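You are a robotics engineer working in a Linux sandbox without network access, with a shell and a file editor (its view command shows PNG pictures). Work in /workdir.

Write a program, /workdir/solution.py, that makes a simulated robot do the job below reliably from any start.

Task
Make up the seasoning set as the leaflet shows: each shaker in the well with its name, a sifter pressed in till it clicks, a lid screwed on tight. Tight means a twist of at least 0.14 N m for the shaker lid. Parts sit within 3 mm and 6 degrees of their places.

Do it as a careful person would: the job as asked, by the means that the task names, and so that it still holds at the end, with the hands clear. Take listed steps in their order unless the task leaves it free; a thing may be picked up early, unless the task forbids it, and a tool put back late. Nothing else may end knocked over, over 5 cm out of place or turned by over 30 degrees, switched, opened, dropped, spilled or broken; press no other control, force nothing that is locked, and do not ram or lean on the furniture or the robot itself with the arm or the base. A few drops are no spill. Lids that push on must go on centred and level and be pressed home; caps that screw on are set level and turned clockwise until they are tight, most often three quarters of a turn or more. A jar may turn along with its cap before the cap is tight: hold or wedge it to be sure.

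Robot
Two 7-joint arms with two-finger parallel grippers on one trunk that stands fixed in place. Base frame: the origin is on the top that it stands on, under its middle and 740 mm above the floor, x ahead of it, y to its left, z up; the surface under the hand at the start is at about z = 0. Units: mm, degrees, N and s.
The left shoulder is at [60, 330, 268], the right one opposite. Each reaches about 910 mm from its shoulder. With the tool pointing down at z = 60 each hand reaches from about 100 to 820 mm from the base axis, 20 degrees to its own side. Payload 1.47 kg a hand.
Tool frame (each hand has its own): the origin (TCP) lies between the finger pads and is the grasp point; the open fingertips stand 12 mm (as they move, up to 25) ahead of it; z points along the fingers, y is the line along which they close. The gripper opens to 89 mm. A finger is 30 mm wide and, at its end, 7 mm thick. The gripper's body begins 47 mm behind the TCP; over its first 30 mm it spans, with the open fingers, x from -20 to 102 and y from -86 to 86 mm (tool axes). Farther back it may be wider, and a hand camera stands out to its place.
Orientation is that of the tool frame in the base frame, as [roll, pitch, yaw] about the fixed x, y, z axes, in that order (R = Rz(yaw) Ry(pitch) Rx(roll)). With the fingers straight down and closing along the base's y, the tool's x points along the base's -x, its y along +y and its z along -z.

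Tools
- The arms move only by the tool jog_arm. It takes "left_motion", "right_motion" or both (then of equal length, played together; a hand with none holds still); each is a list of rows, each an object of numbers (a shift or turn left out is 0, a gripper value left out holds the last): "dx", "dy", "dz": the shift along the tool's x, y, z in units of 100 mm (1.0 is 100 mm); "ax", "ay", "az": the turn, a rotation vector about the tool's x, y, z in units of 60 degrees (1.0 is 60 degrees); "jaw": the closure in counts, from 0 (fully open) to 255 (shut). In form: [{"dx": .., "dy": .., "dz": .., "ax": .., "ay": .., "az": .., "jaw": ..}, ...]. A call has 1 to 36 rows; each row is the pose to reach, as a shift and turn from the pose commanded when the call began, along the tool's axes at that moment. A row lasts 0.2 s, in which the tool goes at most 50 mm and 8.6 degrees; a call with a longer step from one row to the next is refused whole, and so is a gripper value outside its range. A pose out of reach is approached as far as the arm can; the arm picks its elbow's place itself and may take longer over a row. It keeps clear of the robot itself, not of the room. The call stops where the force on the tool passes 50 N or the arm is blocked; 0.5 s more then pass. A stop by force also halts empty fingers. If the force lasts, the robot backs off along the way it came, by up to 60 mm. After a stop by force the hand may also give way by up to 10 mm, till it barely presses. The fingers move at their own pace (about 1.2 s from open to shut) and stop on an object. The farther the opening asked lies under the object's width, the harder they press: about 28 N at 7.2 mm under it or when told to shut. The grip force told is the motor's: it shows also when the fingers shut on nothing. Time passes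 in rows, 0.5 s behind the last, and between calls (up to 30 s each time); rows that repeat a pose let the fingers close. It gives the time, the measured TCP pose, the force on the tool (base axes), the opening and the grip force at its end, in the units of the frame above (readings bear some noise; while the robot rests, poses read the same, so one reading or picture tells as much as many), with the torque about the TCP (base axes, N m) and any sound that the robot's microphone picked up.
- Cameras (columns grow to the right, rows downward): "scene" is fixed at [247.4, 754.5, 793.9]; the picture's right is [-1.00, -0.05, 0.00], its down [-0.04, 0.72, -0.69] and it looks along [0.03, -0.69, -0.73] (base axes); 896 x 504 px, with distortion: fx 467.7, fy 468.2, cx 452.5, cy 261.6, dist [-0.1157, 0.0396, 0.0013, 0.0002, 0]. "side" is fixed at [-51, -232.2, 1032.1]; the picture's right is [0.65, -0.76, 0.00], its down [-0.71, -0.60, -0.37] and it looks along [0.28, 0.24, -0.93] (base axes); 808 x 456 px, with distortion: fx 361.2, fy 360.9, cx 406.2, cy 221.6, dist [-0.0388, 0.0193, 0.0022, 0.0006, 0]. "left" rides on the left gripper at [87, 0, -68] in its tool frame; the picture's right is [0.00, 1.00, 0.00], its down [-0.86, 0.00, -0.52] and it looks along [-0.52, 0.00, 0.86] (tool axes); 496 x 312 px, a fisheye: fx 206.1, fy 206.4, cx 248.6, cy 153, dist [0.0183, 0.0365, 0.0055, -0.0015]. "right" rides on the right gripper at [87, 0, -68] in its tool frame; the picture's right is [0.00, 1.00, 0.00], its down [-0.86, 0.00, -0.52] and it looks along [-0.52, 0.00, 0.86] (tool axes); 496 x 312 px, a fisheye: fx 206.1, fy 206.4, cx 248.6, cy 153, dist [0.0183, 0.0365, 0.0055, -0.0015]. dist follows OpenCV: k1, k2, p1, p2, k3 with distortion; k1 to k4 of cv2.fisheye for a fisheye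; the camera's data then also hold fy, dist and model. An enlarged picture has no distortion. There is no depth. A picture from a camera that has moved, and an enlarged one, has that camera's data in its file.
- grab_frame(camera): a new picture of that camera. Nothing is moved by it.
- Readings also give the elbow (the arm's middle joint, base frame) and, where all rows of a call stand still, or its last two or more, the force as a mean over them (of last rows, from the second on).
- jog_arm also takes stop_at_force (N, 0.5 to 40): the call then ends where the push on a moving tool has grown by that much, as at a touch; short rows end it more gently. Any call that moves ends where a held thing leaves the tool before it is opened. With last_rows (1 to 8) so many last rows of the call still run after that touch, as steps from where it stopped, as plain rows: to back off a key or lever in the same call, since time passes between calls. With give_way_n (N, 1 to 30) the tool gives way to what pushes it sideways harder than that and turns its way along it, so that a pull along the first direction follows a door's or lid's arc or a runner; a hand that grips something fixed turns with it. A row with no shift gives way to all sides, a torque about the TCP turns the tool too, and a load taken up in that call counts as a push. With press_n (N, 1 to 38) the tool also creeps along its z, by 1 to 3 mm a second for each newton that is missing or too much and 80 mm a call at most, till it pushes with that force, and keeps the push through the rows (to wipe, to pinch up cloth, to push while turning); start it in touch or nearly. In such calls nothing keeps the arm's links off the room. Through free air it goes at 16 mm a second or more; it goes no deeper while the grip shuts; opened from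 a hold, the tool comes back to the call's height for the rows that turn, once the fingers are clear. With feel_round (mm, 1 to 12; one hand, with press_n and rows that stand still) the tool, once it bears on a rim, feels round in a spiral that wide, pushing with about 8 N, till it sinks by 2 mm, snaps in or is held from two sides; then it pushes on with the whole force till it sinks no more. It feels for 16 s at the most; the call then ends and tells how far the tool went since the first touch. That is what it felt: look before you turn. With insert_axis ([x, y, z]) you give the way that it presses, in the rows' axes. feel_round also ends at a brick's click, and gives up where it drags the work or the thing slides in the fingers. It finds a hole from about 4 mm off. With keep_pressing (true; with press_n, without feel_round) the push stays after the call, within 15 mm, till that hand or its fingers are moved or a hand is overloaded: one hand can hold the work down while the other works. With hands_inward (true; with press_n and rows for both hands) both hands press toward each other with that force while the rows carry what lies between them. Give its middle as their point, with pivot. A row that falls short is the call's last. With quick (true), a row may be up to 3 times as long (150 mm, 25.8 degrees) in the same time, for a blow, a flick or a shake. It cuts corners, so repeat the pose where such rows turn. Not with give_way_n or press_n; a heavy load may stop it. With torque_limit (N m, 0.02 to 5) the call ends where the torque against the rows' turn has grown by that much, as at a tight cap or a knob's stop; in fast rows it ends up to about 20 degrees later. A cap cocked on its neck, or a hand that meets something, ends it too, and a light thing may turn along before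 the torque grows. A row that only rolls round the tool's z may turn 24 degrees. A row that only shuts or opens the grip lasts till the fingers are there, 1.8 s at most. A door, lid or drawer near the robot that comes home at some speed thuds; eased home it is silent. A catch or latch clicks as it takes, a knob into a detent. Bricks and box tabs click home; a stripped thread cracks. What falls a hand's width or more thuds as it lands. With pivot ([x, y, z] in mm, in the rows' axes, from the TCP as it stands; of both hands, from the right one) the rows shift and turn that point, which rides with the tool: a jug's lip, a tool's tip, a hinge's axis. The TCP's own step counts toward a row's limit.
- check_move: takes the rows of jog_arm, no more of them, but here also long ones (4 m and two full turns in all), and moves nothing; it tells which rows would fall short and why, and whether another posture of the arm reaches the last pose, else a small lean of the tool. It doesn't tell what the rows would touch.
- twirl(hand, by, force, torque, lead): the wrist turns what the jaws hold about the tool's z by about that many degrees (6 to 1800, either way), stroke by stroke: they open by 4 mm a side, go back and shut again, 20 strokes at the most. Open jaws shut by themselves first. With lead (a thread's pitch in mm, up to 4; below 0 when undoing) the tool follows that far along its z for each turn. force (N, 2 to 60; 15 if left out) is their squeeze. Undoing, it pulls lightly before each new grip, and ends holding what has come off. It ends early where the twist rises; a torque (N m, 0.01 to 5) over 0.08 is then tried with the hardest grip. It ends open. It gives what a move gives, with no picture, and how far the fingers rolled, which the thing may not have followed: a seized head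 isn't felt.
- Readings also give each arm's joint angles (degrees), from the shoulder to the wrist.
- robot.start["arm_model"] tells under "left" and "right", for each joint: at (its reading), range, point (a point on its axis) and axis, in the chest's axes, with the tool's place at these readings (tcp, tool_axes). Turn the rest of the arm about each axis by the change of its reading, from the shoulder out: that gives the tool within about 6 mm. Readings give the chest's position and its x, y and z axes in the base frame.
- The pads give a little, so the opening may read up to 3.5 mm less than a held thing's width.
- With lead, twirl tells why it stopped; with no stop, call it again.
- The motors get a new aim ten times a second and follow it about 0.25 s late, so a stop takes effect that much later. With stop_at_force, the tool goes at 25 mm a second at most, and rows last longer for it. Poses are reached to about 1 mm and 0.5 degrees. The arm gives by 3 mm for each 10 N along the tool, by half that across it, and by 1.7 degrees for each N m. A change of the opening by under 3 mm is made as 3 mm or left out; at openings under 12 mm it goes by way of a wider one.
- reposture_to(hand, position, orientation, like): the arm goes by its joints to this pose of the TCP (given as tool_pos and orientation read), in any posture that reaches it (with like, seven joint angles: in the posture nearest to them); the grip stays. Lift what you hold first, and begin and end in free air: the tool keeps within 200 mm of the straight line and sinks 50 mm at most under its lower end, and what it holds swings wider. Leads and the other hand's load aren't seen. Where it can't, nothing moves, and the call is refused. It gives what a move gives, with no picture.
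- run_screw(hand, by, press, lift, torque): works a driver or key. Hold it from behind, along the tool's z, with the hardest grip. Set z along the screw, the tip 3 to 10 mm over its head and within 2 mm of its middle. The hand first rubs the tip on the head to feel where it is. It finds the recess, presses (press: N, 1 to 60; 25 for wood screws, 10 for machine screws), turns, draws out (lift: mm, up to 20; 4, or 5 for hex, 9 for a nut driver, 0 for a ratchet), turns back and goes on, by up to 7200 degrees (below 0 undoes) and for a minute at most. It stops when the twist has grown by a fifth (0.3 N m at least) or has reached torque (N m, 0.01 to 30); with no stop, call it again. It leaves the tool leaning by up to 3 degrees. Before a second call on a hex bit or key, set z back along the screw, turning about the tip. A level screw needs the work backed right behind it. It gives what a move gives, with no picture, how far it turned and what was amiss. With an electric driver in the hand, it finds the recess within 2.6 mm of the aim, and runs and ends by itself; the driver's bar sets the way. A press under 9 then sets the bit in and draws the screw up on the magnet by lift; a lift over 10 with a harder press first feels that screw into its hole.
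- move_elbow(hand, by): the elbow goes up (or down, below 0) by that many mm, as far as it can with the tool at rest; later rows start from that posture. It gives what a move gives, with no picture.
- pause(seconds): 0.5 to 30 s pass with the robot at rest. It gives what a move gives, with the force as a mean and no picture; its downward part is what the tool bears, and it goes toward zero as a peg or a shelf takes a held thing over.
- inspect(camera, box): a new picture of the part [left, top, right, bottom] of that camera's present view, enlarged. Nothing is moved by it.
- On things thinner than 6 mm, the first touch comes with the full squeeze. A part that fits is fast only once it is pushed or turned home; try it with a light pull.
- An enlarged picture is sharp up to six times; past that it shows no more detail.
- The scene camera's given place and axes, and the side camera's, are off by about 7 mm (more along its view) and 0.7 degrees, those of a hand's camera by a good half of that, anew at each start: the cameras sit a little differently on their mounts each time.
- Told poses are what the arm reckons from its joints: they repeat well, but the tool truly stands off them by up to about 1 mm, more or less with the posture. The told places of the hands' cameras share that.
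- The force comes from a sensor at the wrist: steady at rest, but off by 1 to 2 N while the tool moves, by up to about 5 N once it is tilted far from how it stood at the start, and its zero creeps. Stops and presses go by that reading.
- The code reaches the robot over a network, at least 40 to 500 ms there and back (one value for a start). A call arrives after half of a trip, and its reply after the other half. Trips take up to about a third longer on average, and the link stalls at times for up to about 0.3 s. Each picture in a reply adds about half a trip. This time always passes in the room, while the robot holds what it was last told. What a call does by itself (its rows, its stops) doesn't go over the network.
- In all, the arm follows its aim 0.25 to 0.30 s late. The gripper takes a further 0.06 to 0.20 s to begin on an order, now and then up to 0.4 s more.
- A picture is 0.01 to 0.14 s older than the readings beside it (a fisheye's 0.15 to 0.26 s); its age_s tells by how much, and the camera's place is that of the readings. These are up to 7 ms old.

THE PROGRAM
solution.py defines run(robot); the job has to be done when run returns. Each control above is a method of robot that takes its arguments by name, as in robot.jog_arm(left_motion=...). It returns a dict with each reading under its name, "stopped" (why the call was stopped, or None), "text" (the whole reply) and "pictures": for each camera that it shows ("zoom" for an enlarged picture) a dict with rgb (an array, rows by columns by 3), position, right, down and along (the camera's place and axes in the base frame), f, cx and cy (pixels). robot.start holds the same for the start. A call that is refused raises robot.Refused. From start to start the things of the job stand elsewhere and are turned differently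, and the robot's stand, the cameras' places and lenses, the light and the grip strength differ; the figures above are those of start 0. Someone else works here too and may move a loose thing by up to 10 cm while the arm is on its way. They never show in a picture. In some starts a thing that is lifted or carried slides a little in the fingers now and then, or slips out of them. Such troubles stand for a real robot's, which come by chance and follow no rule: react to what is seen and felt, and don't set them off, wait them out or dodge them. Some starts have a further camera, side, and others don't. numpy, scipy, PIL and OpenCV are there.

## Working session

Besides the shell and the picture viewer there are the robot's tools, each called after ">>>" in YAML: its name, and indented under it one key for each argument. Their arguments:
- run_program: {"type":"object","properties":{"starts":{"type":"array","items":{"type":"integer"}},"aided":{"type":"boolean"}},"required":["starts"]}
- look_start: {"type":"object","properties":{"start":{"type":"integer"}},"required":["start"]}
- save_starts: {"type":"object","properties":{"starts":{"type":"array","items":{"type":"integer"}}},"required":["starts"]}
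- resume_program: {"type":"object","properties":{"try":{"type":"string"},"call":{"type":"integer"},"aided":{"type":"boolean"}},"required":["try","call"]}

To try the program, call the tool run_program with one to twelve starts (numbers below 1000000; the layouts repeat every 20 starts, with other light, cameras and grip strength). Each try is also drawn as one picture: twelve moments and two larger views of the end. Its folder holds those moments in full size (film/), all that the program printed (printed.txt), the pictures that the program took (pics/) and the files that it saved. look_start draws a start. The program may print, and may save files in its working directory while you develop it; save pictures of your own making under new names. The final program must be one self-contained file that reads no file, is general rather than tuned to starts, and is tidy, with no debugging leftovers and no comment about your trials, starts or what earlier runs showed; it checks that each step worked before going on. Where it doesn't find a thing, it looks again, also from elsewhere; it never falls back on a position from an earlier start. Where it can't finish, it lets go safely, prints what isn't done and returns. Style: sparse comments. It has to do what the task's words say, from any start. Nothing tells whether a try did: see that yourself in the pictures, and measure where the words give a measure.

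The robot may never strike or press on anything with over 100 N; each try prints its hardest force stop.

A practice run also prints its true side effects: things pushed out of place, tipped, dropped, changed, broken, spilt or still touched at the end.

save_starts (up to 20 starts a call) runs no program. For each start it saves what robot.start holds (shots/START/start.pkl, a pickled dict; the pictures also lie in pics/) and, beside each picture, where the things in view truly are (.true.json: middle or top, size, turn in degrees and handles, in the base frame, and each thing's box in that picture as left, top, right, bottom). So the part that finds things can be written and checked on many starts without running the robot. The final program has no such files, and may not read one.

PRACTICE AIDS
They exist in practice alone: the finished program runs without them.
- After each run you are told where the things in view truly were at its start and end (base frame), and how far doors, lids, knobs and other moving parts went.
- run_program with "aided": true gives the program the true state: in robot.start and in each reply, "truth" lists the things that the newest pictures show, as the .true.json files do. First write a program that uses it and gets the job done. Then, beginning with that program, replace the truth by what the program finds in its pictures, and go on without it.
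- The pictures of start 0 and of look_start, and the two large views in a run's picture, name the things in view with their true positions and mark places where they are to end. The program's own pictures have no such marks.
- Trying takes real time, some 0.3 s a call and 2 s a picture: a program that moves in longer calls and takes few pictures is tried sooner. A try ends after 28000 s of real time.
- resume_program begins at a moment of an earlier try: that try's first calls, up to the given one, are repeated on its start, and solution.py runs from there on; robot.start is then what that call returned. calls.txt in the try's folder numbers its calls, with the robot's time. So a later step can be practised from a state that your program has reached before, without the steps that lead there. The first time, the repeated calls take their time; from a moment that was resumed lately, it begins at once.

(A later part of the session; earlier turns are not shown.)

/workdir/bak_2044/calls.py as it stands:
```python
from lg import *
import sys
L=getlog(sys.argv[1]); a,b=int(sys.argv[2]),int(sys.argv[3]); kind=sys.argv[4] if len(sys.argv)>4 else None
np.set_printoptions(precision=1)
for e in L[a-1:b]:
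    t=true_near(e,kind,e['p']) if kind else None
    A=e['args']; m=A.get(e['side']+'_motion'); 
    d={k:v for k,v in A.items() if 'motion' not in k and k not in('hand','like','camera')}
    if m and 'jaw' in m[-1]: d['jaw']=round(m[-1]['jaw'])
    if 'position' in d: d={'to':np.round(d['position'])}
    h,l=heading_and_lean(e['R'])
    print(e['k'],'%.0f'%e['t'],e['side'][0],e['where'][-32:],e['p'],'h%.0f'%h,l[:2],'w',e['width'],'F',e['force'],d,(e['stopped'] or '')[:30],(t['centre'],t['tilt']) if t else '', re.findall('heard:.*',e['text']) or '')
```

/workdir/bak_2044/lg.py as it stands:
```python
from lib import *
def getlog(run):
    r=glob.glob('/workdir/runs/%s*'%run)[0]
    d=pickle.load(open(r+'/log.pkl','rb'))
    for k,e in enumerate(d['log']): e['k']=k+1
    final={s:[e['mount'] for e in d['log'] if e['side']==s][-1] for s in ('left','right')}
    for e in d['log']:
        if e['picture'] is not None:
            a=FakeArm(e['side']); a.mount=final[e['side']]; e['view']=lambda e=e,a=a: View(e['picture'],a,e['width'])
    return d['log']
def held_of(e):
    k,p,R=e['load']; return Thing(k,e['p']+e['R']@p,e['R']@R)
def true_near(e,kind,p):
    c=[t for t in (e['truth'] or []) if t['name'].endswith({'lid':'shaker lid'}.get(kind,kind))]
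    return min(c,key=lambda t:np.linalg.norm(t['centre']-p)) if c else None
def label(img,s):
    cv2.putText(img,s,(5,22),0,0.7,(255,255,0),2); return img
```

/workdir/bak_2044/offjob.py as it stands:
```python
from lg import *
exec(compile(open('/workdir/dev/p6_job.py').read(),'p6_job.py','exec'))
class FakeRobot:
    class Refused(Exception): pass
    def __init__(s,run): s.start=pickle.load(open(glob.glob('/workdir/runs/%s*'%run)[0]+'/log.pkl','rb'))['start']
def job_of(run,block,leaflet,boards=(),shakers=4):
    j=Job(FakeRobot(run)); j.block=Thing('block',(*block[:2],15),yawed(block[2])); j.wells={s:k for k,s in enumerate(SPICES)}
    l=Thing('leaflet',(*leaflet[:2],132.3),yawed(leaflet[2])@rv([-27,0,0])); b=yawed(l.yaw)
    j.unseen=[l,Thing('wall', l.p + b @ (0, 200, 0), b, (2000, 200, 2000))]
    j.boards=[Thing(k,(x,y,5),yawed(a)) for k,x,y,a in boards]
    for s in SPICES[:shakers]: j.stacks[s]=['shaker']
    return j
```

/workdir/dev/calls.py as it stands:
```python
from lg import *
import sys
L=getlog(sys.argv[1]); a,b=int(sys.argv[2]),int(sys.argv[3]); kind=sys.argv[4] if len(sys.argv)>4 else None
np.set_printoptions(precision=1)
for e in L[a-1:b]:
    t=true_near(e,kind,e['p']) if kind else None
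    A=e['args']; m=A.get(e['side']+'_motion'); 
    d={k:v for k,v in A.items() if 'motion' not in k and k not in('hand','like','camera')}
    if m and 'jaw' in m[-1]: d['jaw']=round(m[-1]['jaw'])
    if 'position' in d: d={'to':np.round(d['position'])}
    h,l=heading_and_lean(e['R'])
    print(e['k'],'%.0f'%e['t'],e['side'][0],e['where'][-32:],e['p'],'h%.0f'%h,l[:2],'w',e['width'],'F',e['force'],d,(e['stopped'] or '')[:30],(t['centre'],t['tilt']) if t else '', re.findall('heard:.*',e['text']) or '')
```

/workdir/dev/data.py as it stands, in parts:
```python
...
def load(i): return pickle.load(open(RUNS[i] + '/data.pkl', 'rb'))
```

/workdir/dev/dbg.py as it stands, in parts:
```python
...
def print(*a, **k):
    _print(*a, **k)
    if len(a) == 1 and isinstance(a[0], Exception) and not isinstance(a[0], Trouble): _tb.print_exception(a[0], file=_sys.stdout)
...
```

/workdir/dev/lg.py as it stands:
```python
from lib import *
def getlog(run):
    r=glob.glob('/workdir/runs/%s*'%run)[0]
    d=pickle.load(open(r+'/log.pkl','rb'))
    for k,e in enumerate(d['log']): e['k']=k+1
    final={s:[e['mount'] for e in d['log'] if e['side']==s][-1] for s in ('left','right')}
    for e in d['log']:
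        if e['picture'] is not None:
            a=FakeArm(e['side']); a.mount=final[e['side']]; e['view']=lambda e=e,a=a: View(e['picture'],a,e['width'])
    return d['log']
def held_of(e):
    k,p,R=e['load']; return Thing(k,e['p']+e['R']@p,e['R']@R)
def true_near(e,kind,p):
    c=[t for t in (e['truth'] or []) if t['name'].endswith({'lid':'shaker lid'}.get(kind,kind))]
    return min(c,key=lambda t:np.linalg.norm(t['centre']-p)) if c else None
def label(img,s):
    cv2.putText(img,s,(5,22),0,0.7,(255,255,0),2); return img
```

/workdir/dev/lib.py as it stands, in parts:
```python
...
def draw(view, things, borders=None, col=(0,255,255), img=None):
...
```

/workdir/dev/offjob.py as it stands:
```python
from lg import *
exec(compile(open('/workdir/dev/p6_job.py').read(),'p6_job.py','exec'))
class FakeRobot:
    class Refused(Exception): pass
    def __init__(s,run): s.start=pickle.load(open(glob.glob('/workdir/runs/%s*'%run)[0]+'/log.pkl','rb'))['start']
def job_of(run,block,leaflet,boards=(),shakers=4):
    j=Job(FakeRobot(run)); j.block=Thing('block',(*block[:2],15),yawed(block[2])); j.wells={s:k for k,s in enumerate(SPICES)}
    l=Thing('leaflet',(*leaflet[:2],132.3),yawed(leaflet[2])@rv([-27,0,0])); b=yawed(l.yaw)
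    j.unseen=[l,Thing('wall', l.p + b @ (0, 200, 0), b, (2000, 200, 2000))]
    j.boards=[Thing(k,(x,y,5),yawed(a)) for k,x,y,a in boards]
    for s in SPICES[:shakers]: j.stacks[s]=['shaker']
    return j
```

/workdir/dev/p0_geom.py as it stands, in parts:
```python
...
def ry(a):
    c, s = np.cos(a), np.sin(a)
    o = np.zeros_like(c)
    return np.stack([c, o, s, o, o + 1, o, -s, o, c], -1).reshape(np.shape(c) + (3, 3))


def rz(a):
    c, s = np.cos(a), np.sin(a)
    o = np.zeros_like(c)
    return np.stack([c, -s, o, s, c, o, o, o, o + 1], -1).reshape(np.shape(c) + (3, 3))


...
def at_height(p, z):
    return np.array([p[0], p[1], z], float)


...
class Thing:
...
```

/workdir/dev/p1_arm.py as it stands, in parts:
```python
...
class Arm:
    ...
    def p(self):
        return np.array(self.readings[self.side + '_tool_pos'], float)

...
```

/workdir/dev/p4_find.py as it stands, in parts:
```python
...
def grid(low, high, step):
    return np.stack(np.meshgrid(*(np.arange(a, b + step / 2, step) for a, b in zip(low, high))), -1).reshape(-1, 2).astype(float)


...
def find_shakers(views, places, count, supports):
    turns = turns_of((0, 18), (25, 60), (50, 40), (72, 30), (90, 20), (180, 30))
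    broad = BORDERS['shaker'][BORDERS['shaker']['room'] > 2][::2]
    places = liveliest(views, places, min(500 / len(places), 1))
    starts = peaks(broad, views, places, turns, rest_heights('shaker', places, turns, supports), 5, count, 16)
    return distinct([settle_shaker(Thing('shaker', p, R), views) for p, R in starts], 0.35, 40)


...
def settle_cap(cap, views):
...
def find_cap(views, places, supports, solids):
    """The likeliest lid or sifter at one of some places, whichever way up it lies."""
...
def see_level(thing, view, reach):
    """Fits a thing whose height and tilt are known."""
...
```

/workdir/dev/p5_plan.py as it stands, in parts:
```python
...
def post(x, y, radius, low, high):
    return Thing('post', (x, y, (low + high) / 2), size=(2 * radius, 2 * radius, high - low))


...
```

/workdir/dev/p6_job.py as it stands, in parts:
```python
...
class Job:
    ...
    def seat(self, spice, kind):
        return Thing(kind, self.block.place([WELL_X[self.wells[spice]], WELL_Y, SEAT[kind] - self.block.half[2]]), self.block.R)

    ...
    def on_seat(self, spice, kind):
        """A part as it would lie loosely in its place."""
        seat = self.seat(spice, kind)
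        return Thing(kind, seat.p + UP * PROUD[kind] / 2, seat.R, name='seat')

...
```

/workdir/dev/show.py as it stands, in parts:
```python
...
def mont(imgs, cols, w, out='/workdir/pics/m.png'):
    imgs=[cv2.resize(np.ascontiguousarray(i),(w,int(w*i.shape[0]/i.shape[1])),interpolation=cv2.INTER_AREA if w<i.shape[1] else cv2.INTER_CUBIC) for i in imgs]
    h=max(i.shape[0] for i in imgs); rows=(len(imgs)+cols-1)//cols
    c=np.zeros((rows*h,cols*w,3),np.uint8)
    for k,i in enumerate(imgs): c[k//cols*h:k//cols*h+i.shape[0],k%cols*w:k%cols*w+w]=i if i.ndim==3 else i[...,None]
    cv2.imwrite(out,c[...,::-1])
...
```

```bash
cd /workdir/dev; cat > t_self3.py <<'P'
from lg import *
rows,ch=pickle.load(open('self.pkl','rb'))
def fk(c,q):
    a=np.radians(np.array(q)*c.sign)
    R3=rz(a[0])@ry(a[1])@rz(a[2]); R4=R3@ry(a[3]); 
    el=c.shoulder+R3@c.upper; wr=el+R4@c.fore
    return el,wr,R3,R4
out=[]
for r in rows:
    if np.abs(r['q']-r['q0'])[:6].max()>70 or r['stopped'] and not r['ok'] and 'blocked' in r['stopped']: continue
    c=ch[r['side']]; el,wr,R3,R4=fk(c,r['q'])
    f0=el+R4[:,0]*c.fore[0]; t=np.linspace(0,1,8)[:,None]
    fore=f0+t*(wr-f0); tool=r['p']-r['R'][:,2]*np.linspace(60,250,5)[:,None]
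    a=np.radians(r['q'][0]*c.sign[0])
    d=lambda P,s: np.linalg.norm((P-c.shoulder)@rz(a)-[0,70*s,0],axis=1).min()
    pole=np.hypot(*np.r_[fore,tool][:,:2].T).min()
    out.append((r['run'],r['k'],r['side'][0],r['ok'],r['q'].round(),round(d(fore,1)),round(d(fore,-1)),round(d(tool,1)),round(d(tool,-1)),round(pole),r['p'].round()))
for col in (5,6,7,8,9):
    print('col',col)
    for o in sorted(out,key=lambda o:o[col])[:(60 if col==7 else 22)]: print('  ',o[3],o[col],o[0],o[1],o[2],o[4],o[-1])
P
python3 t_self3.py | cut -c1-120
```

```text
col 5
   False 95 019_start5 953 r [ 10. -84.  51. 178.  50.  95.  -8.] [ 129. -212.   95.]
   False 95 019_start5 1011 r [ 10. -84.  52. 178.  50.  95.  -8.] [ 129. -211.   94.]
   False 95 019_start5 1195 r [ 10. -84.  51. 178.  50.  95.  -8.] [ 129. -212.   95.]
   False 103 019_start5 1020 r [ 17. -90.  63. 174.  54.  98. -58.] [ 119. -194.   93.]
   False 103 019_start5 1238 r [ 17. -90.  63. 174.  55.  98. -58.] [ 119. -194.   93.]
   False 104 019_start5 1235 r [ 11. -83.  58. 175.  52.  94. -34.] [ 129. -199.   93.]
   True 110 017_start0 359 l [  95.  -46.  -51.  175.  -48.   29. -105.] [177.  65. 105.]
   False 110 018_start8 347 r [ -2. -50.  54. 174.  46.  30. 118.] [ 325. -198.  118.]
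   False 110 018_start8 349 r [ -2. -50.  54. 174.  46.  30. 118.] [ 325. -198.  118.]
   False 110 019_start5 957 r [  9. -86.  51. 175.  47.  98. -22.] [ 128. -209.  110.]
   False 111 019_start5 1018 r [  8. -86.  51. 175.  47.  99. -22.] [ 127. -208.  110.]
   False 111 019_start5 1196 r [  9. -86.  51. 175.  47.  98. -22.] [ 127. -209.  110.]
   False 112 019_start5 946 r [ 12. -91.  56. 174.  49. 101. -48.] [ 122. -204.  110.]
   False 112 019_start5 1004 r [ 12. -91.  57. 173.  49. 102. -48.] [ 121. -202.  110.]
   False 112 019_start5 1006 r [  9. -89.  55. 174.  49. 101. -36.] [ 124. -205.  110.]
   False 112 019_start5 1228 r [ 12. -91.  57. 173.  49. 102. -48.] [ 121. -203.  110.]
   False 112 019_start5 1230 r [  9. -89.  55. 174.  49. 101. -36.] [ 124. -205.  110.]
   False 112 019_start5 1236 r [  8. -81.  47. 176.  45.  94.  -8.] [ 136. -209.  110.]
   False 115 019_start1 1219 r [ 14. -49.  75. 170.  25.  41. -22.] [ 226. -142.   80.]
   False 116 019_start1 1220 r [ 13. -44.  71. 170.  17.  38. -18.] [ 237. -143.   80.]
   False 116 019_start5 955 r [  8. -86.  55. 173.  49.  98. -36.] [ 130. -200.  110.]
   False 117 019_start5 1015 r [ 10. -83.  54. 173.  48.  96. -34.] [ 129. -199.  110.]
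col 6
   False 113 017_start0 230 l [-59. -24.  74. 170.  47.  -5.  50.] [407. 403.  96.]
   False 114 017_start0 220 l [-59. -25.  75. 170.  49.  -4.  54.] [407. 401.  96.]
   False 117 017_start0 240 l [-62. -24.  75. 170.  44.  -6.  32.] [413. 409.  96.]
   False 119 017_start0 231 l [-57. -25.  68. 170.  41.  -1.  66.] [408. 406.  99.]
   False 120 017_start0 221 l [-56. -26.  68. 170.  43.  -0.  72.] [408. 404. 100.]
   False 120 017_start0 222 l [-56. -26.  68. 170.  43.  -0.  72.] [408. 404. 100.]
   True 120 018_start8 145 l [ -1. -67.  28. 179.  28.  68.  92.] [228. 268. 113.]
   True 121 018_start8 130 l [  1. -67.  27. 179.  26.  68.  94.] [228. 266. 114.]
   True 131 017_start0 243 l [-59. -23.  65. 168.  31.   5.  52.] [407. 401.  85.]
   True 137 018_start9 215 l [-35. -66.  29. 175.  28.  70.  39.] [247. 360. 133.]
   True 145 018_start8 129 l [  5. -68.  18. 176.  17.  71.  99.] [228. 266. 140.]
   True 146 017_start0 246 l [-43. -37.  36. 171.  26.  16.  16.] [387. 452. 150.]
   True 155 018_start16 374 l [  8. -44.  32. 170.  25.  36.  22.] [318. 176. 140.]
   True 170 017_start0 244 l [ -0.  12.  25. 169.  65. -47.  14.] [399. 392.  74.]
   True 170 018_start9 325 r [ -7. -50.  -5. 174.   8.  72.  32.] [ 206. -318.  115.]
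   True 172 017_start0 333 l [ 43. -86. -19. 179.  -9.  78.  70.] [189. 218. 164.]
   True 177 018_start8 237 l [-39. -48.  12. 170.  10.  57.  48.] [258. 438. 133.]
   True 177 019_start1 1496 l [ -7. -62.   7. 172.   7.  70.  99.] [253. 329. 161.]
   True 178 017_start0 282 l [ 45. -54.   2. 173.   2.  61.   0.] [202. 179. 137.]
   True 178 017_start0 334 l [ 51. -58.  -3. 174.  -5.  67.  21.] [189. 196. 137.]
   True 179 017_start0 242 l [-52. -19.  47. 162.  14.  18.  65.] [414. 410.  96.]
   True 179 017_start0 321 l [ 45. -54.   2. 173.   2.  61.  -0.] [203. 179. 138.]
col 7
   False 95 019_start1 1185 r [ 10. -87.  36. 157.  33. 114. -38.] [  80. -183.  220.]
   True 106 019_start5 952 r [ 10. -76.  25. 161.  24. 103.  -1.] [ 129. -212.  220.]
   True 106 019_start5 1010 r [ 11. -76.  25. 161.  24. 103.  -1.] [ 129. -211.  220.]
   True 106 019_start5 1194 r [ 11. -76.  25. 161.  24. 103.  -1.] [ 129. -212.  220.]
   False 107 019_start5 1017 r [  9. -83.  45. 154.  27. 108. -72.] [ 113. -194.  220.]
   False 110 019_start5 950 r [  9. -81.  35. 167.  31. 101. -18.] [ 128. -209.  175.]
   False 110 019_start5 1008 r [  9. -81.  35. 167.  32. 101. -18.] [ 127. -208.  175.]
   True 110 019_start5 1016 r [ 11. -76.  28. 160.  25. 103. -14.] [ 128. -205.  220.]
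   False 110 019_start5 1192 r [ 10. -82.  38. 166.  32. 102. -32.] [ 125. -206.  175.]
   True 110 019_start5 1234 r [  7. -78.  33. 158.  27. 104. -32.] [ 129. -199.  220.]
   False 111 019_start5 954 r [  9. -83.  37. 170.  36. 101.  -4.] [ 122. -203.  157.]
   True 112 019_start5 1014 r [ 12. -77.  32. 164.  28. 100. -14.] [ 129. -205.  190.]
   False 113 019_start5 1190 r [ 10. -89.  49. 170.  41. 103. -48.] [ 122. -204.  140.]
   True 114 019_start1 1178 r [  9. -80.  26. 155.  29. 109. -46.] [ 107. -182.  256.]
   False 114 019_start5 948 r [  9. -86.  46. 171.  40. 101. -34.] [ 125. -206.  140.]
   False 114 019_start5 956 r [ 10. -85.  45. 166.  35. 102. -38.] [ 122. -204.  165.]
   False 114 019_start5 1232 r [  9. -84.  42. 165.  35. 102. -46.] [ 124. -196.  175.]
   False 115 019_start1 1183 r [ 11. -86.  44. 163.  41. 107. -38.] [  92. -172.  175.]
   True 116 019_start1 1193 r [  7. -80.  38. 151.  34. 114. -51.] [  81. -163.  238.]
   False 117 019_start1 1170 r [ 10. -95.  21. 149.  26. 117. -78.] [  75. -195.  305.]
   False 117 019_start1 1200 r [ 10. -85.  52. 156.  42. 116. -34.] [  52. -168.  175.]
   False 118 019_start1 1177 r [  9. -87.  26. 149.  29. 116. -72.] [  78. -178.  285.]
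   False 118 019_start5 1013 r [  9. -81.  32. 150.  23. 110. -72.] [ 113. -193.  270.]
   False 119 019_start1 1166 r [ 10. -85.  22. 152.  24. 110. -58.] [ 113. -196.  286.]
   False 120 019_start5 946 r [ 12. -91.  56. 174.  49. 101. -48.] [ 122. -204.  110.]
   False 120 019_start5 1004 r [ 12. -91.  57. 173.  49. 102. -48.] [ 121. -202.  110.]
   False 120 019_start5 1006 r [  9. -89.  55. 174.  49. 101. -36.] [ 124. -205.  110.]
   True 120 019_start5 1019 r [ 15. -88.  50. 169.  42. 100. -58.] [ 119. -194.  140.]
   False 120 019_start5 1228 r [ 12. -91.  57. 173.  49. 102. -48.] [ 121. -203.  110.]
   False 120 019_start5 1230 r [  9. -89.  55. 174.  49. 101. -36.] [ 124. -205.  110.]
   True 120 019_start5 1237 r [ 14. -87.  50. 169.  42. 100. -58.] [ 119. -194.  140.]
   False 121 019_start5 957 r [  9. -86.  51. 175.  47.  98. -22.] [ 128. -209.  110.]
   False 121 019_start5 1018 r [  8. -86.  51. 175.  47.  99. -22.] [ 127. -208.  110.]
   False 121 019_start5 1196 r [  9. -86.  51. 175.  47.  98. -22.] [ 127. -209.  110.]
   True 122 019_start5 958 r [ 10. -72.  20. 152.  20. 108.   0.] [ 130. -212.  270.]
   True 122 019_start5 1012 r [ 10. -72.  21. 152.  20. 108.   1.] [ 128. -211.  270.]
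   False 123 019_start5 953 r [ 10. -84.  51. 178.  50.  95.  -8.] [ 129. -212.   95.]
   False 123 019_start5 959 r [ 11. -76.  30. 150.  21. 108. -56.] [ 119. -195.  270.]
   False 123 019_start5 1011 r [ 10. -84.  52. 178.  50.  95.  -8.] [ 129. -211.   94.]
   True 123 019_start5 1021 r [ 10. -77.  30. 150.  22. 108. -57.] [ 119. -194.  270.]
   False 123 019_start5 1195 r [ 10. -84.  51. 178.  50.  95.  -8.] [ 129. -212.   95.]
   False 124 019_start5 1026 r [-30. -66.  43. 141.  25. 123. 152.] [ 149. -204.  270.]
   False 125 019_start1 1172 r [ 14. -94.  25. 147.  33. 122. -92.] [  28. -173.  296.]
   True 125 019_start5 1022 r [  9. -76.  30. 150.  22. 108. -58.] [ 125. -195.  270.]
   True 126 019_start1 1188 r [ 12. -86.  32. 149.  36. 119. -65.] [  43. -153.  270.]
   False 127 019_start5 955 r [  8. -86.  55. 173.  49.  98. -36.] [ 130. -200.  110.]
   True 127 019_start5 1023 r [  8. -75.  30. 150.  21. 107. -58.] [ 131. -197.  270.]
   False 127 019_start5 1236 r [  8. -81.  47. 176.  45.  94.  -8.] [ 136. -209.  110.]
   False 129 019_start5 1015 r [ 10. -83.  54. 173.  48.  96. -34.] [ 129. -199.  110.]
   False 129 019_start5 1020 r [ 17. -90.  63. 174.  54.  98. -58.] [ 119. -194.   93.]
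   False 129 019_start5 1238 r [ 17. -90.  63. 174.  55.  98. -58.] [ 119. -194.   93.]
   True 131 019_start1 1167 r [ 10. -82.  19. 150.  24. 109. -55.] [ 120. -195.  299.]
   False 131 019_start5 1235 r [ 11. -83.  58. 175.  52.  94. -34.] [ 129. -199.   93.]
   True 132 019_start1 1187 r [ 10. -70.  29. 149.  29. 111. -30.] [  97. -165.  270.]
   True 134 019_start1 1198 r [ 10. -74.  53. 155.  40. 108. -31.] [  71. -154.  175.]
   True 137 019_start1 1171 r [ 12. -86.  19. 146.  26. 116. -71.] [  77. -186.  322.]
   True 137 019_start5 1024 r [ 12. -67.  26. 149.  18. 105.  -6.] [ 137. -199.  270.]
   True 138 019_start1 1184 r [ 11. -57.  25. 155.  23.  99.   6.] [ 142. -191.  220.]
   True 142 019_start1 1182 r [ 11. -56.  30. 162.  27.  92.   5.] [ 142. -191.  175.]
   True 144 017_start3 567 r [  8. -78.  10. 166.   9.  92.  14.] [ 193. -273.  220.]
col 8
   True 148 017_start0 331 l [ 16. -93. -27. 178.   2.  87. 104.] [187. 239. 190.]
   True 149 017_start0 326 l [ 19. -91. -23. 174.   6.  88. 106.] [186. 238. 220.]
   True 164 017_start0 328 l [ 24. -86. -20. 165.   8.  90. 110.] [186. 237. 270.]
   True 165 017_start0 329 l [ 25. -87. -20. 165.   8.  90. 112.] [186. 238. 270.]
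   True 167 018_start8 145 l [ -1. -67.  28. 179.  28.  68.  92.] [228. 268. 113.]
   True 169 018_start8 130 l [  1. -67.  27. 179.  26.  68.  94.] [228. 266. 114.]
   True 172 018_start9 215 l [-35. -66.  29. 175.  28.  70.  39.] [247. 360. 133.]
   True 175 017_start3 565 r [ 10. -81.  12. 174.  11.  87.  14.] [ 193. -273.  175.]
   True 175 017_start3 573 r [ 11. -80.  10. 173.   9.  87.   1.] [ 193. -273.  182.]
   True 176 017_start3 567 r [  8. -78.  10. 166.   9.  92.  14.] [ 193. -273.  220.]
   True 176 018_start8 129 l [  5. -68.  18. 176.  17.  71.  99.] [228. 266. 140.]
   True 177 017_start3 568 r [  8. -78.  10. 166.   9.  92.  14.] [ 193. -273.  220.]
   True 179 017_start0 369 l [ -27.  -13.   41.  154. -120.  -45. -123.] [251.  97. 140.]
   True 179 017_start3 564 r [  5. -74.   4. 169.   3.  84.  38.] [ 217. -303.  197.]
   True 181 017_start0 333 l [ 43. -86. -19. 179.  -9.  78.  70.] [189. 218. 164.]
   False 183 017_start0 230 l [-59. -24.  74. 170.  47.  -5.  50.] [407. 403.  96.]
   False 184 017_start0 220 l [-59. -25.  75. 170.  49.  -4.  54.] [407. 401.  96.]
   True 184 017_start0 325 l [ 35. -77.  -8. 169.   5.  80.  54.] [197. 210. 220.]
   True 185 018_start8 144 l [ 13. -67.   6. 171.   6.  76. 107.] [228. 268. 175.]
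   True 186 017_start3 571 r [  9. -74.   7. 157.   7.  97.   0.] [ 193. -273.  270.]
   True 187 017_start3 570 r [  7. -74.   8. 157.   8.  97.  14.] [ 192. -273.  270.]
   False 188 017_start0 240 l [-62. -24.  75. 170.  44.  -6.  32.] [413. 409.  96.]
col 9
   True 5 019_start5 1064 l [ 108.   -3.   -8.  103.   -0.   79. -124.] [ -25. -127.  330.]
   True 10 019_start5 1054 l [117.  -2. -17. 104.  -2.  72. -28.] [ -19. -157.  330.]
   False 12 019_start5 1050 l [  77.    8.   27.  100.   -4.   73. -120.] [ -48. -175.  278.]
   True 14 019_start5 1063 l [ 108.   -3.   -9.  104.   -0.   79. -126.] [  -8. -130.  330.]
   True 14 019_start5 1065 l [ 109.   -3.   -6.  103.   -0.   79. -122.] [ -42. -124.  330.]
   False 20 019_start1 439 l [ 93.  -3.   4. 104. -10.  77. -92.] [  41. -144.  330.]
   False 24 019_start5 1048 l [  17.    1.   88.  121.  -21.   46. -122.] [ -30. -182.  230.]
   False 25 019_start5 1046 l [ 87.  12.  21.  95. -15.  75. -98.] [ -50. -196.  278.]
   True 26 019_start5 1051 l [  89.    7.   18.  103.   -9.   71. -106.] [ -50. -169.  264.]
   True 26 019_start5 1066 l [ 110.   -3.   -5.  103.   -0.   79. -120.] [ -59. -120.  330.]
   False 28 019_start5 1047 l [  84.    9.   23.  100.  -14.   70. -106.] [ -47. -188.  278.]
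   False 28 019_start5 1067 l [ 121.   -1.  -16.  117.   -0.   64. -120.] [ -59. -120.  233.]
   True 29 019_start5 1053 l [  97.    6.    9.   93.   -8.   81. -108.] [ -50. -169.  330.]
   True 36 019_start5 1069 l [ 109.    3.   -3.  113.   -0.   64. -104.] [ -71. -137.  233.]
   True 39 019_start5 1042 l [  50.   -4.   42.  103.    2.   79. -134.] [  34. -136.  330.]
   True 39 019_start5 1073 l [ 107.    1.   -1.   99.   -0.   80. -104.] [ -72. -137.  330.]
   True 40 019_start5 1043 l [  50.   -3.   42.  110.    2.   72. -134.] [  34. -136.  286.]
   True 41 019_start5 1062 l [107.  -7. -12. 109.   3.  73. -40.] [   9. -131.  330.]
   True 44 018_start8 286 l [132.  33. -57. 128.   3.  96. 151.] [163. 136. 113.]
   False 49 019_start5 1072 l [ 93.  -5.  -1. 119.  -0.  66. -88.] [  45. -118.  249.]
   False 50 019_start5 1068 l [ 122.   -0.  -14.  117.  -11.   62. -104.] [ -57. -133.  235.]
   False 51 019_start5 1049 l [  71.    4.   39.  119.  -26.   52. -100.] [ -55. -168.  216.]
```

```bash
cd /workdir/dev; python3 calls.py 019_start1 486 499 sifter | cut -c1-200;  python3 calls.py 019_start1 199 232 shaker | grep inspect| cut -c1-200; python3 calls.py 019_start5 368 385 sifter | cut -c1-200; python3 - <<'P'
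from lg import *
L=getlog('019_start1'); M=getlog('019_start5')
ims=[label(np.clip(e['picture']['rgb'],0,255).astype(np.uint8).copy(),str(e['k'])) for e in L[486:499]+L[205:222]+M[370:385] if e['picture'] is not None]
mont(ims,4)
P
```

```text
486 728 l insert/press_sifter [288.1 263.8 110. ] h-172 [-0.3  0.2] w 0.0 F [-6.4, -0.6, 18.0] {'press_n': 18}  ([287.0, 265.0, 81.0], 1) ['heard: snap']
487 730 l insert/press_sifter [288.5 263.7 109.9] h-172 [-0.3  0.1] w 0.0 F [-7.8, 0.3, 24.0] {'press_n': 26}  ([288.0, 265.0, 81.0], 1) 
488 732 l insert/press_sifter [288.7 263.5 109.9] h-172 [-0.3  0.2] w 0.0 F [-12.6, 2.2, 34.3] {'press_n': 34}  ([288.0, 264.0, 81.0], 1) 
489 733 l insert/press_sifter/glide [283.9 265.  126.3] h-172 [0.1 0. ] w 0.0 F [-0.8, -1.6, 1.1] {}  ([287.0, 265.0, 81.0], 0) 
490 734 l insert/press_sifter/glide [286.8 264.2 140.8] h-172 [0.1 0. ] w 0.0 F [-0.8, -1.0, 0.6] {}  ([287.0, 265.0, 81.0], 0) 
491 736 l insert/press_sifter/grip [286.8 264.2 140.6] h-172 [0.1 0.1] w 53.6 F [-0.7, -1.1, 0.7] {'jaw': 100}  ([287.0, 265.0, 81.0], 0) 
492 738 l xamine/look_round/look/go/travel [298.5 260.9 170. ] h-93 [ 0.1 -0. ] w 53.6 F [-0.6, -1.1, 1.2] {'to': array([299., 261., 170.])}  ([287.0, 265.0, 81.0], 0) 
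493 741 l xamine/look_round/look/go/travel [311.2 258.  198.8] h-15 [0.1 0.1] w 53.6 F [-0.9, -0.9, 0.9] {'to': array([311., 258., 198.])}  ([287.0, 265.0, 81.0], 0) 
494 742 l e/look_round/look/go/travel/rest [311.  258.  198.6] h-15 [0.  0.1] w 53.6 F [-1.2, -0.9, 0.6] {'seconds': 0.5}  ([287.0, 265.0, 81.0], 0) 
495 742 l ine/look_round/look/picture/zoom [311.  258.  198.6] h-15 [0.  0.1] w 53.6 F [-1.2, -0.9, 0.6] {'box': [209, 111, 287, 195]}  ([287.0, 265.0, 81.0], 0) 
496 745 l xamine/look_round/look/go/travel [293.2 288.2 198.5] h75 [-0.1 -0.2] w 53.6 F [-0.8, -1.2, 0.7] {'to': array([293., 288., 198.])}  ([287.0, 265.0, 81.0], 0) 
497 746 l e/look_round/look/go/travel/rest [293.3 288.2 198.5] h75 [-0.1 -0.1] w 53.6 F [-0.9, -1.4, 1.1] {'seconds': 0.5}  ([287.0, 265.0, 81.0], 0) 
498 746 l ine/look_round/look/picture/zoom [293.3 288.2 198.5] h75 [-0.1 -0.1] w 53.6 F [-0.9, -1.4, 1.1] {'box': [209, 111, 287, 195]}  ([287.0, 265.0, 81.0], 0) 
499 750 l seek/look_round/look/go/travel [285.  231.8 220.9] h-15 [ 0.1 -0.1] w 53.6 F [-0.9, -1.2, 1.2] {'to': array([285., 232., 221.])}  ([287.0, 265.0, 81.0], 0) 
368 575 l insert/press_sifter/settle [340.  304.3 118.6] h-2 [ 0.1 -0. ] w 0.0 F [0.2, 0.1, 0.1] {}  ([340.0, 305.0, 82.0], 0) 
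369 576 l insert/press_sifter/settle [339.8 305.  118.5] h-2 [-0.2 -0.3] w 0.0 F [0.2, 0.1, 0.0] {}  ([340.0, 305.0, 82.0], 0) 
370 578 l insert/press_sifter/feel [339.8 305.3 112. ] h-2 [-0.3 -0.3] w 0.0 F [0.0, 0.3, 0.8] {'stop_at_force': 4} stopped in row 7 (left hand):  ([340.0, 305.0, 82.0], 0) 
371 580 l insert/press_sifter [340.1 305.6 110.1] h-2 [-0.3 -0.2] w 0.0 F [-7.5, -0.9, 17.7] {'press_n': 18}  ([340.0, 305.0, 81.0], 0) ['heard: snap']
372 582 l insert/press_sifter [340.4 305.6 110.1] h-2 [-0.3 -0.1] w 0.0 F [-10.9, -0.6, 25.5] {'press_n': 26}  ([341.0, 305.0, 81.0], 0) 
373 584 l insert/press_sifter [340.6 305.5 110. ] h-2 [-0.2 -0.1] w 0.0 F [-13.8, 1.5, 34.6] {'press_n': 34}  ([341.0, 305.0, 81.0], 0) 
374 585 l insert/press_sifter/glide [338.2 305.3 127.2] h-2 [ 0.1 -0. ] w 0.0 F [0.3, 0.3, -0.1] {}  ([340.0, 305.0, 81.0], 0) 
375 586 l insert/press_sifter/glide [340.4 305.  140.4] h-2 [ 0.1 -0. ] w 0.0 F [0.4, 0.3, 0.0] {}  ([340.0, 305.0, 81.0], 0) 
376 588 l insert/press_sifter/grip [339.9 304.7 140. ] h-2 [ 0.1 -0. ] w 53.6 F [0.3, 0.3, 0.1] {'jaw': 100}  ([340.0, 305.0, 81.0], 0) 
377 590 l xamine/look_round/look/go/travel [339.6 328.7 198.4] h90 [ 0.  -0.2] w 53.6 F [0.3, 0.2, 0.0] {'to': array([340., 329., 198.])}  ([340.0, 305.0, 81.0], 0) 
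378 592 l e/look_round/look/go/travel/rest [340.  328.7 198.5] h90 [-0.  -0.1] w 53.6 F [0.4, 0.2, 0.0] {'seconds': 0.5}  ([340.0, 305.0, 81.0], 0) 
379 592 l ine/look_round/look/picture/zoom [340.  328.7 198.5] h90 [-0.  -0.1] w 53.6 F [0.4, 0.2, 0.0] {'box': [209, 111, 287, 195]}  ([340.0, 305.0, 81.0], 0) 
380 595 l xamine/look_round/look/go/travel [364.5 304.5 198.4] h-0 [0.1 0.1] w 53.6 F [0.3, 0.2, 0.0] {'to': array([364., 304., 198.])}  ([340.0, 305.0, 81.0], 0) 
381 596 l e/look_round/look/go/travel/rest [364.4 304.6 198.4] h0 [0.1 0.1] w 53.6 F [0.3, 0.2, 0.0] {'seconds': 0.5}  ([340.0, 305.0, 81.0], 0) 
382 596 l ine/look_round/look/picture/zoom [364.4 304.6 198.4] h0 [0.1 0.1] w 53.6 F [0.3, 0.2, 0.0] {'box': [209, 111, 287, 195]}  ([340.0, 305.0, 81.0], 0) 
383 600 l seek/look_round/look/go/travel [403.1 241.9 243.1] h-45 [-0.   0.1] w 53.6 F [0.2, 0.1, 0.0] {'to': array([403., 242., 243.])}  ([340.0, 305.0, 81.0], 0) 
384 601 l k/look_round/look/go/travel/rest [403.1 242.  243.2] h-45 [-0.   0.1] w 53.6 F [0.2, 0.2, 0.0] {'seconds': 0.5}  ([340.0, 305.0, 81.0], 0) 
385 601 l eek/look_round/look/picture/zoom [403.1 242.  243.2] h-45 [-0.   0.1] w 53.6 F [0.2, 0.2, 0.0] {'box': [127, 11, 369, 239]}  ([340.0, 305.0, 81.0], 0) Traceback (most recent call last):
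  File "<stdin>", line 4, in <module>
TypeError: mont() missing 1 required positional argument: 'w'
```

View /workdir/pics/m.png

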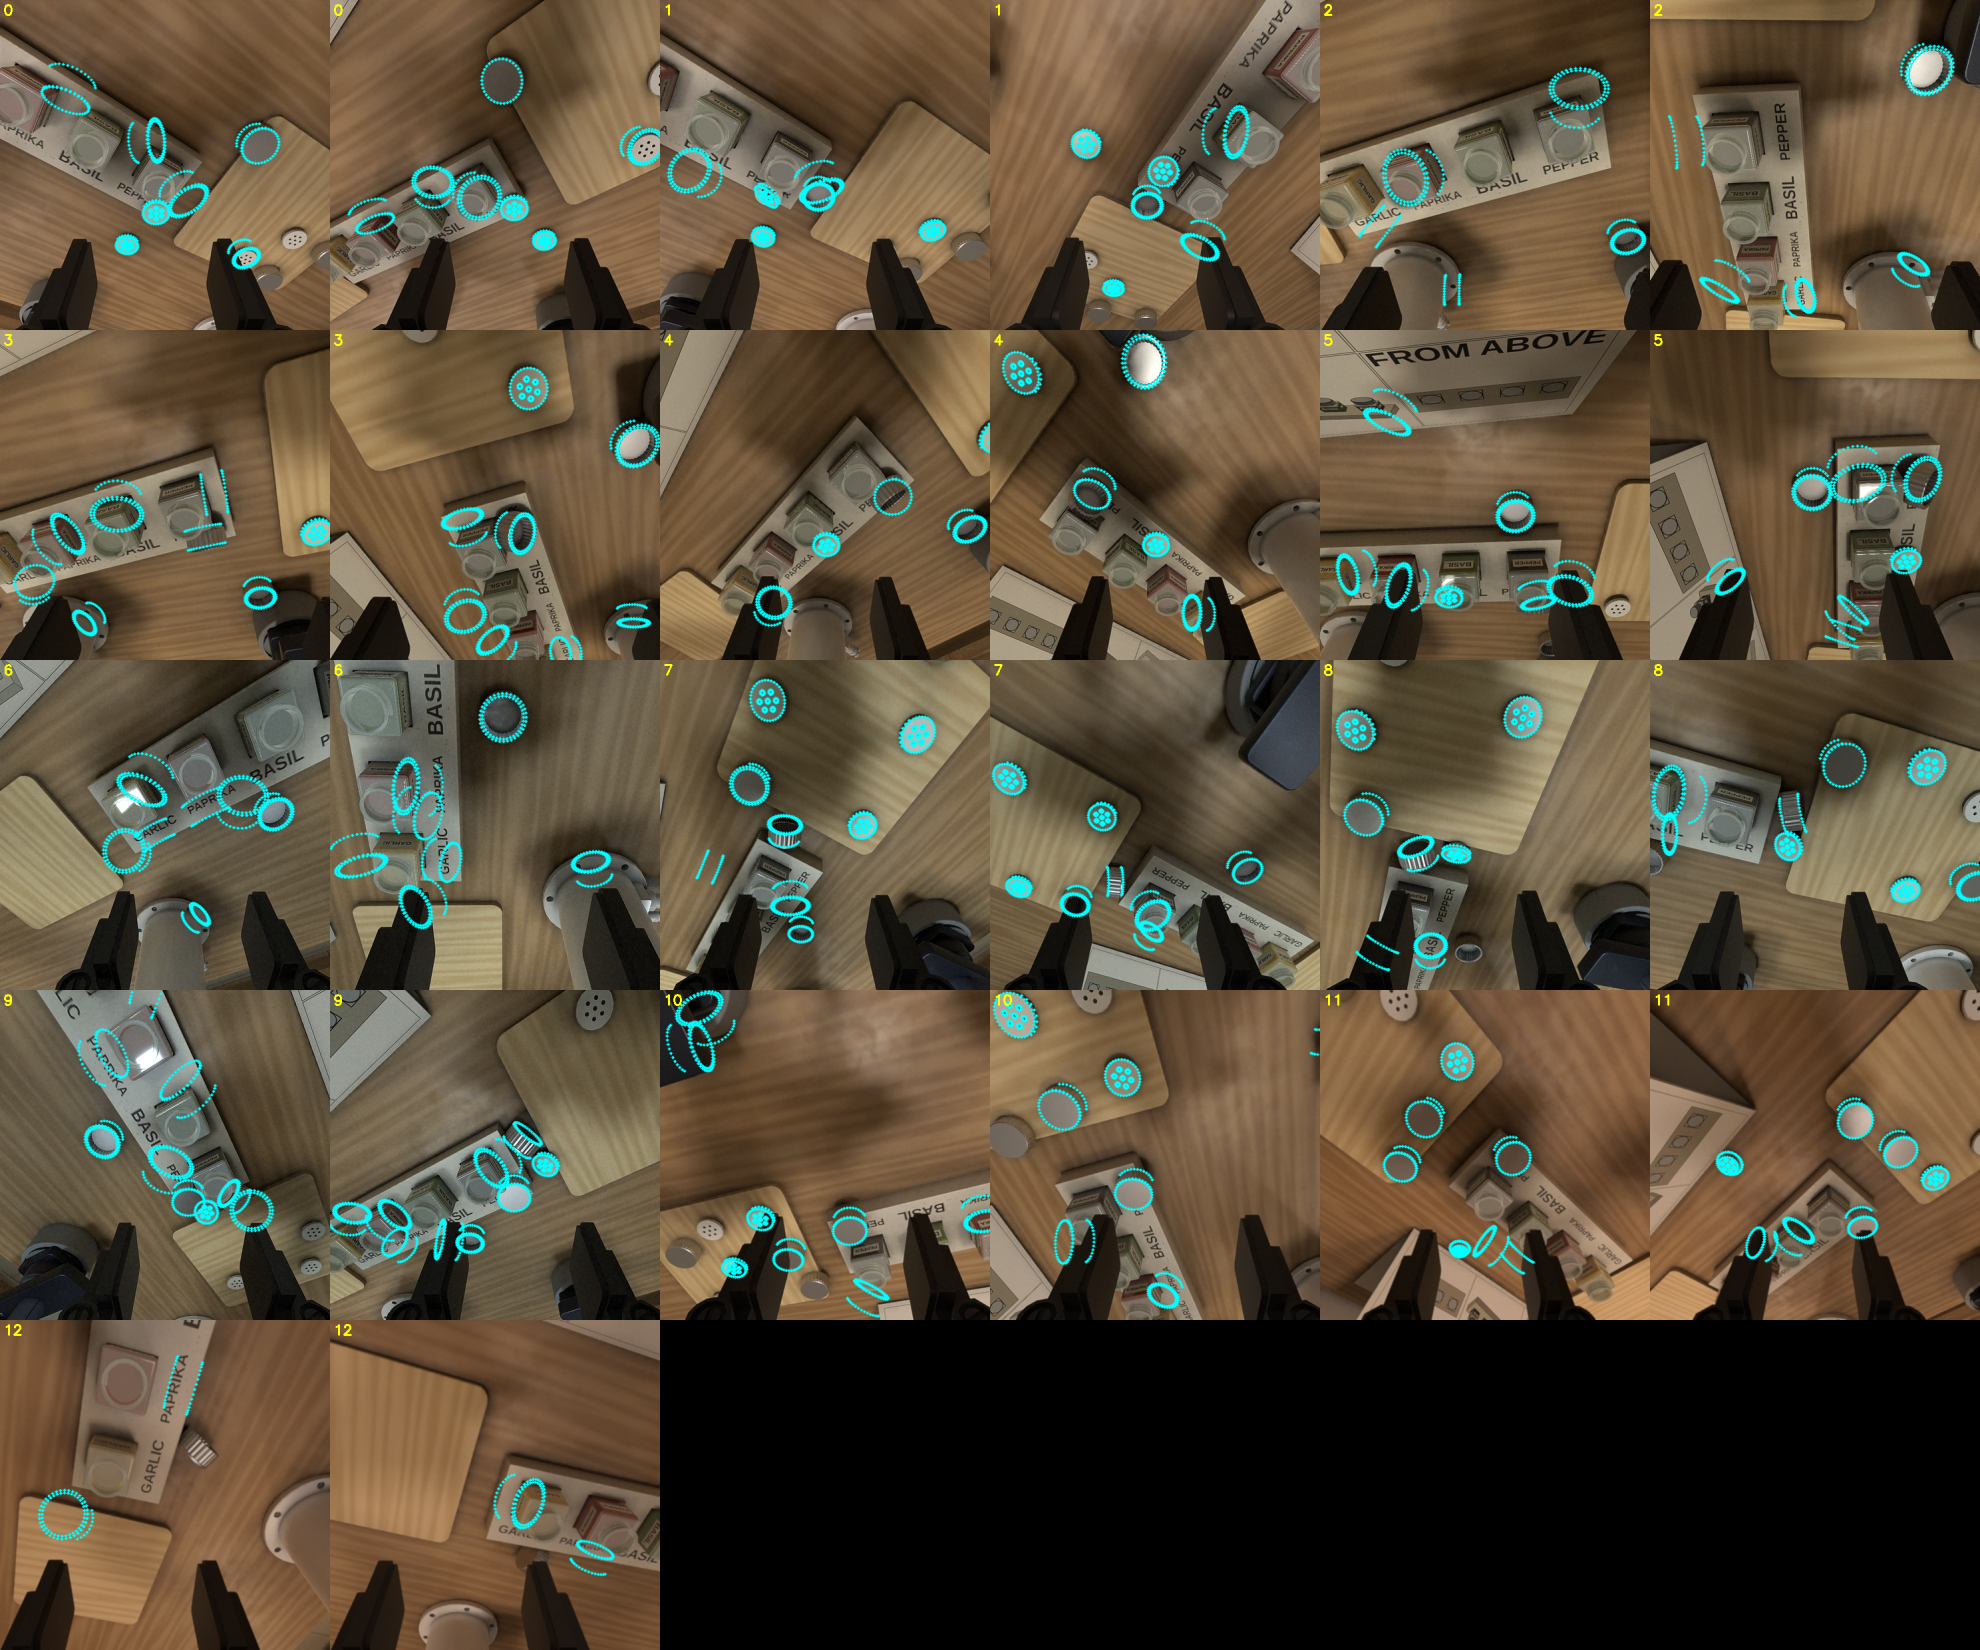

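```bash
cd /workdir/dev; cat show.py | head -40; cat > t_seat.py <<'P'
from offjob import *
def state(run,k):
    D=pickle.load(open(glob.glob('/workdir/runs/%s*'%run)[0]+'/log.pkl','rb')); s=[s for s in D['states'] if s['k']<=k][-1]
    j=Job(FakeRobot(run)); T=lambda t: Thing(t[0],t[1],t[2],t[3],t[4])
    j.block=T(s['block']); j.wells=s['wells']; j.stacks=s['stacks']
    for n in ('loose','boards','unseen'): setattr(j,n,[T(t) for t in s[n]])
    j.left.readings.update(s['readings']); j.failures=s['failures']; j.setbacks=s['setbacks']
    for a,l in zip(j.arms,s['loads']): a.load=l and T(l)
    return j
say=lambda t:'%s %s tilt %.1f s%.2f m%.2f'%(t.kind,t.p,t.tilt,t.score,t.match)
if __name__=='__main__':
  ims=[]
  for run,ks in (('019_start1',(495,498)),('019_start5',(379,382))):
    L=getlog(run); j=state(run,ks[0]); views=[L[k-1]['view']() for k in ks]; part=j.on_seat('garlic','sifter')
    supports=[post(*part.p[:2], 60, -10, part.p[2] - part.half[2])]
    c=find_cap(views, grid(part.p[:2] - 18, part.p[:2] + 18, 3), supports, j.fixtures); print(say(c))
    s=settle_cap(part,views); print('  from seat',say(s)); print('  level',[say(see_level(j.seat('garlic','sifter'),v,6)) for v in views], [say(see_level(Thing('neck',at_height(part.p,82)),v,6)) for v in views])
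    ims+=[draw(v,[c]) for v in views]
  L=getlog('019_start1'); j=state('019_start1',210)
  pk=[e for e in L[205:222] if e['picture'] is not None]; print([e['k'] for e in pk])
  views=[e['view']() for e in pk[:2]]
  f=find_shakers(views, grid((301-16,292.7-16),(301+16,292.7+16), 8), 3, j.boards+[j.block]); print([say(t) for t in f])
  ims+=[draw(v,f[:1]) for v in views]
  mont(ims,3,496)
P
python3 t_seat.py
```

```text
import sys; sys.path.insert(0,'/workdir/dev')
from data import *
import cv2
def mont(imgs, cols, w, out='/workdir/pics/m.png'):
    imgs=[cv2.resize(np.ascontiguousarray(i),(w,int(w*i.shape[0]/i.shape[1])),interpolation=cv2.INTER_AREA if w<i.shape[1] else cv2.INTER_CUBIC) for i in imgs]
    h=max(i.shape[0] for i in imgs); rows=(len(imgs)+cols-1)//cols
    c=np.zeros((rows*h,cols*w,3),np.uint8)
    for k,i in enumerate(imgs): c[k//cols*h:k//cols*h+i.shape[0],k%cols*w:k%cols*w+w]=i if i.ndim==3 else i[...,None]
    cv2.imwrite(out,c[...,::-1])
if __name__=='__main__':
    d=load(int(sys.argv[1]))
    mont([e['picture']['rgb'] for e in d['log'] if any(t in e['tag'] for t in sys.argv[2].split(','))], int(sys.argv[3]), int(sys.argv[4]), '/workdir/pics/m.png')
lid [294.46 259.58  93.63] tilt 153.6 s0.48 m0.33
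  from seat sifter [287.56 263.82  81.21] tilt 0.9 s1.37 m0.92
  level ['sifter [287.03 263.92  80.5 ] tilt 0.0 s0.00 m0.86', 'sifter [287.52 263.45  80.5 ] tilt 0.0 s0.00 m0.85'] ['neck [291.14 259.53  82.  ] tilt 0.0 s0.00 m0.27', 'neck [287.1  261.44  82.  ] tilt 0.0 s0.00 m0.37']
sifter [342.56 297.63  92.52] tilt 114.5 s0.42 m0.29
  from seat sifter [340.45 311.13  89.8 ] tilt 2.4 s0.61 m0.41
  level ['sifter [340.44 304.86  80.5 ] tilt 0.0 s0.00 m0.83', 'sifter [339.12 305.12  80.5 ] tilt 0.0 s0.00 m0.79'] ['neck [340.6  302.93  82.  ] tilt 0.0 s0.00 m0.30', 'neck [343.02 306.47  82.  ] tilt 0.0 s0.00 m0.26']
[209, 212, 222]
['shaker [300.85 292.89  66.24] tilt 0.1 s0.94 m0.82']
```

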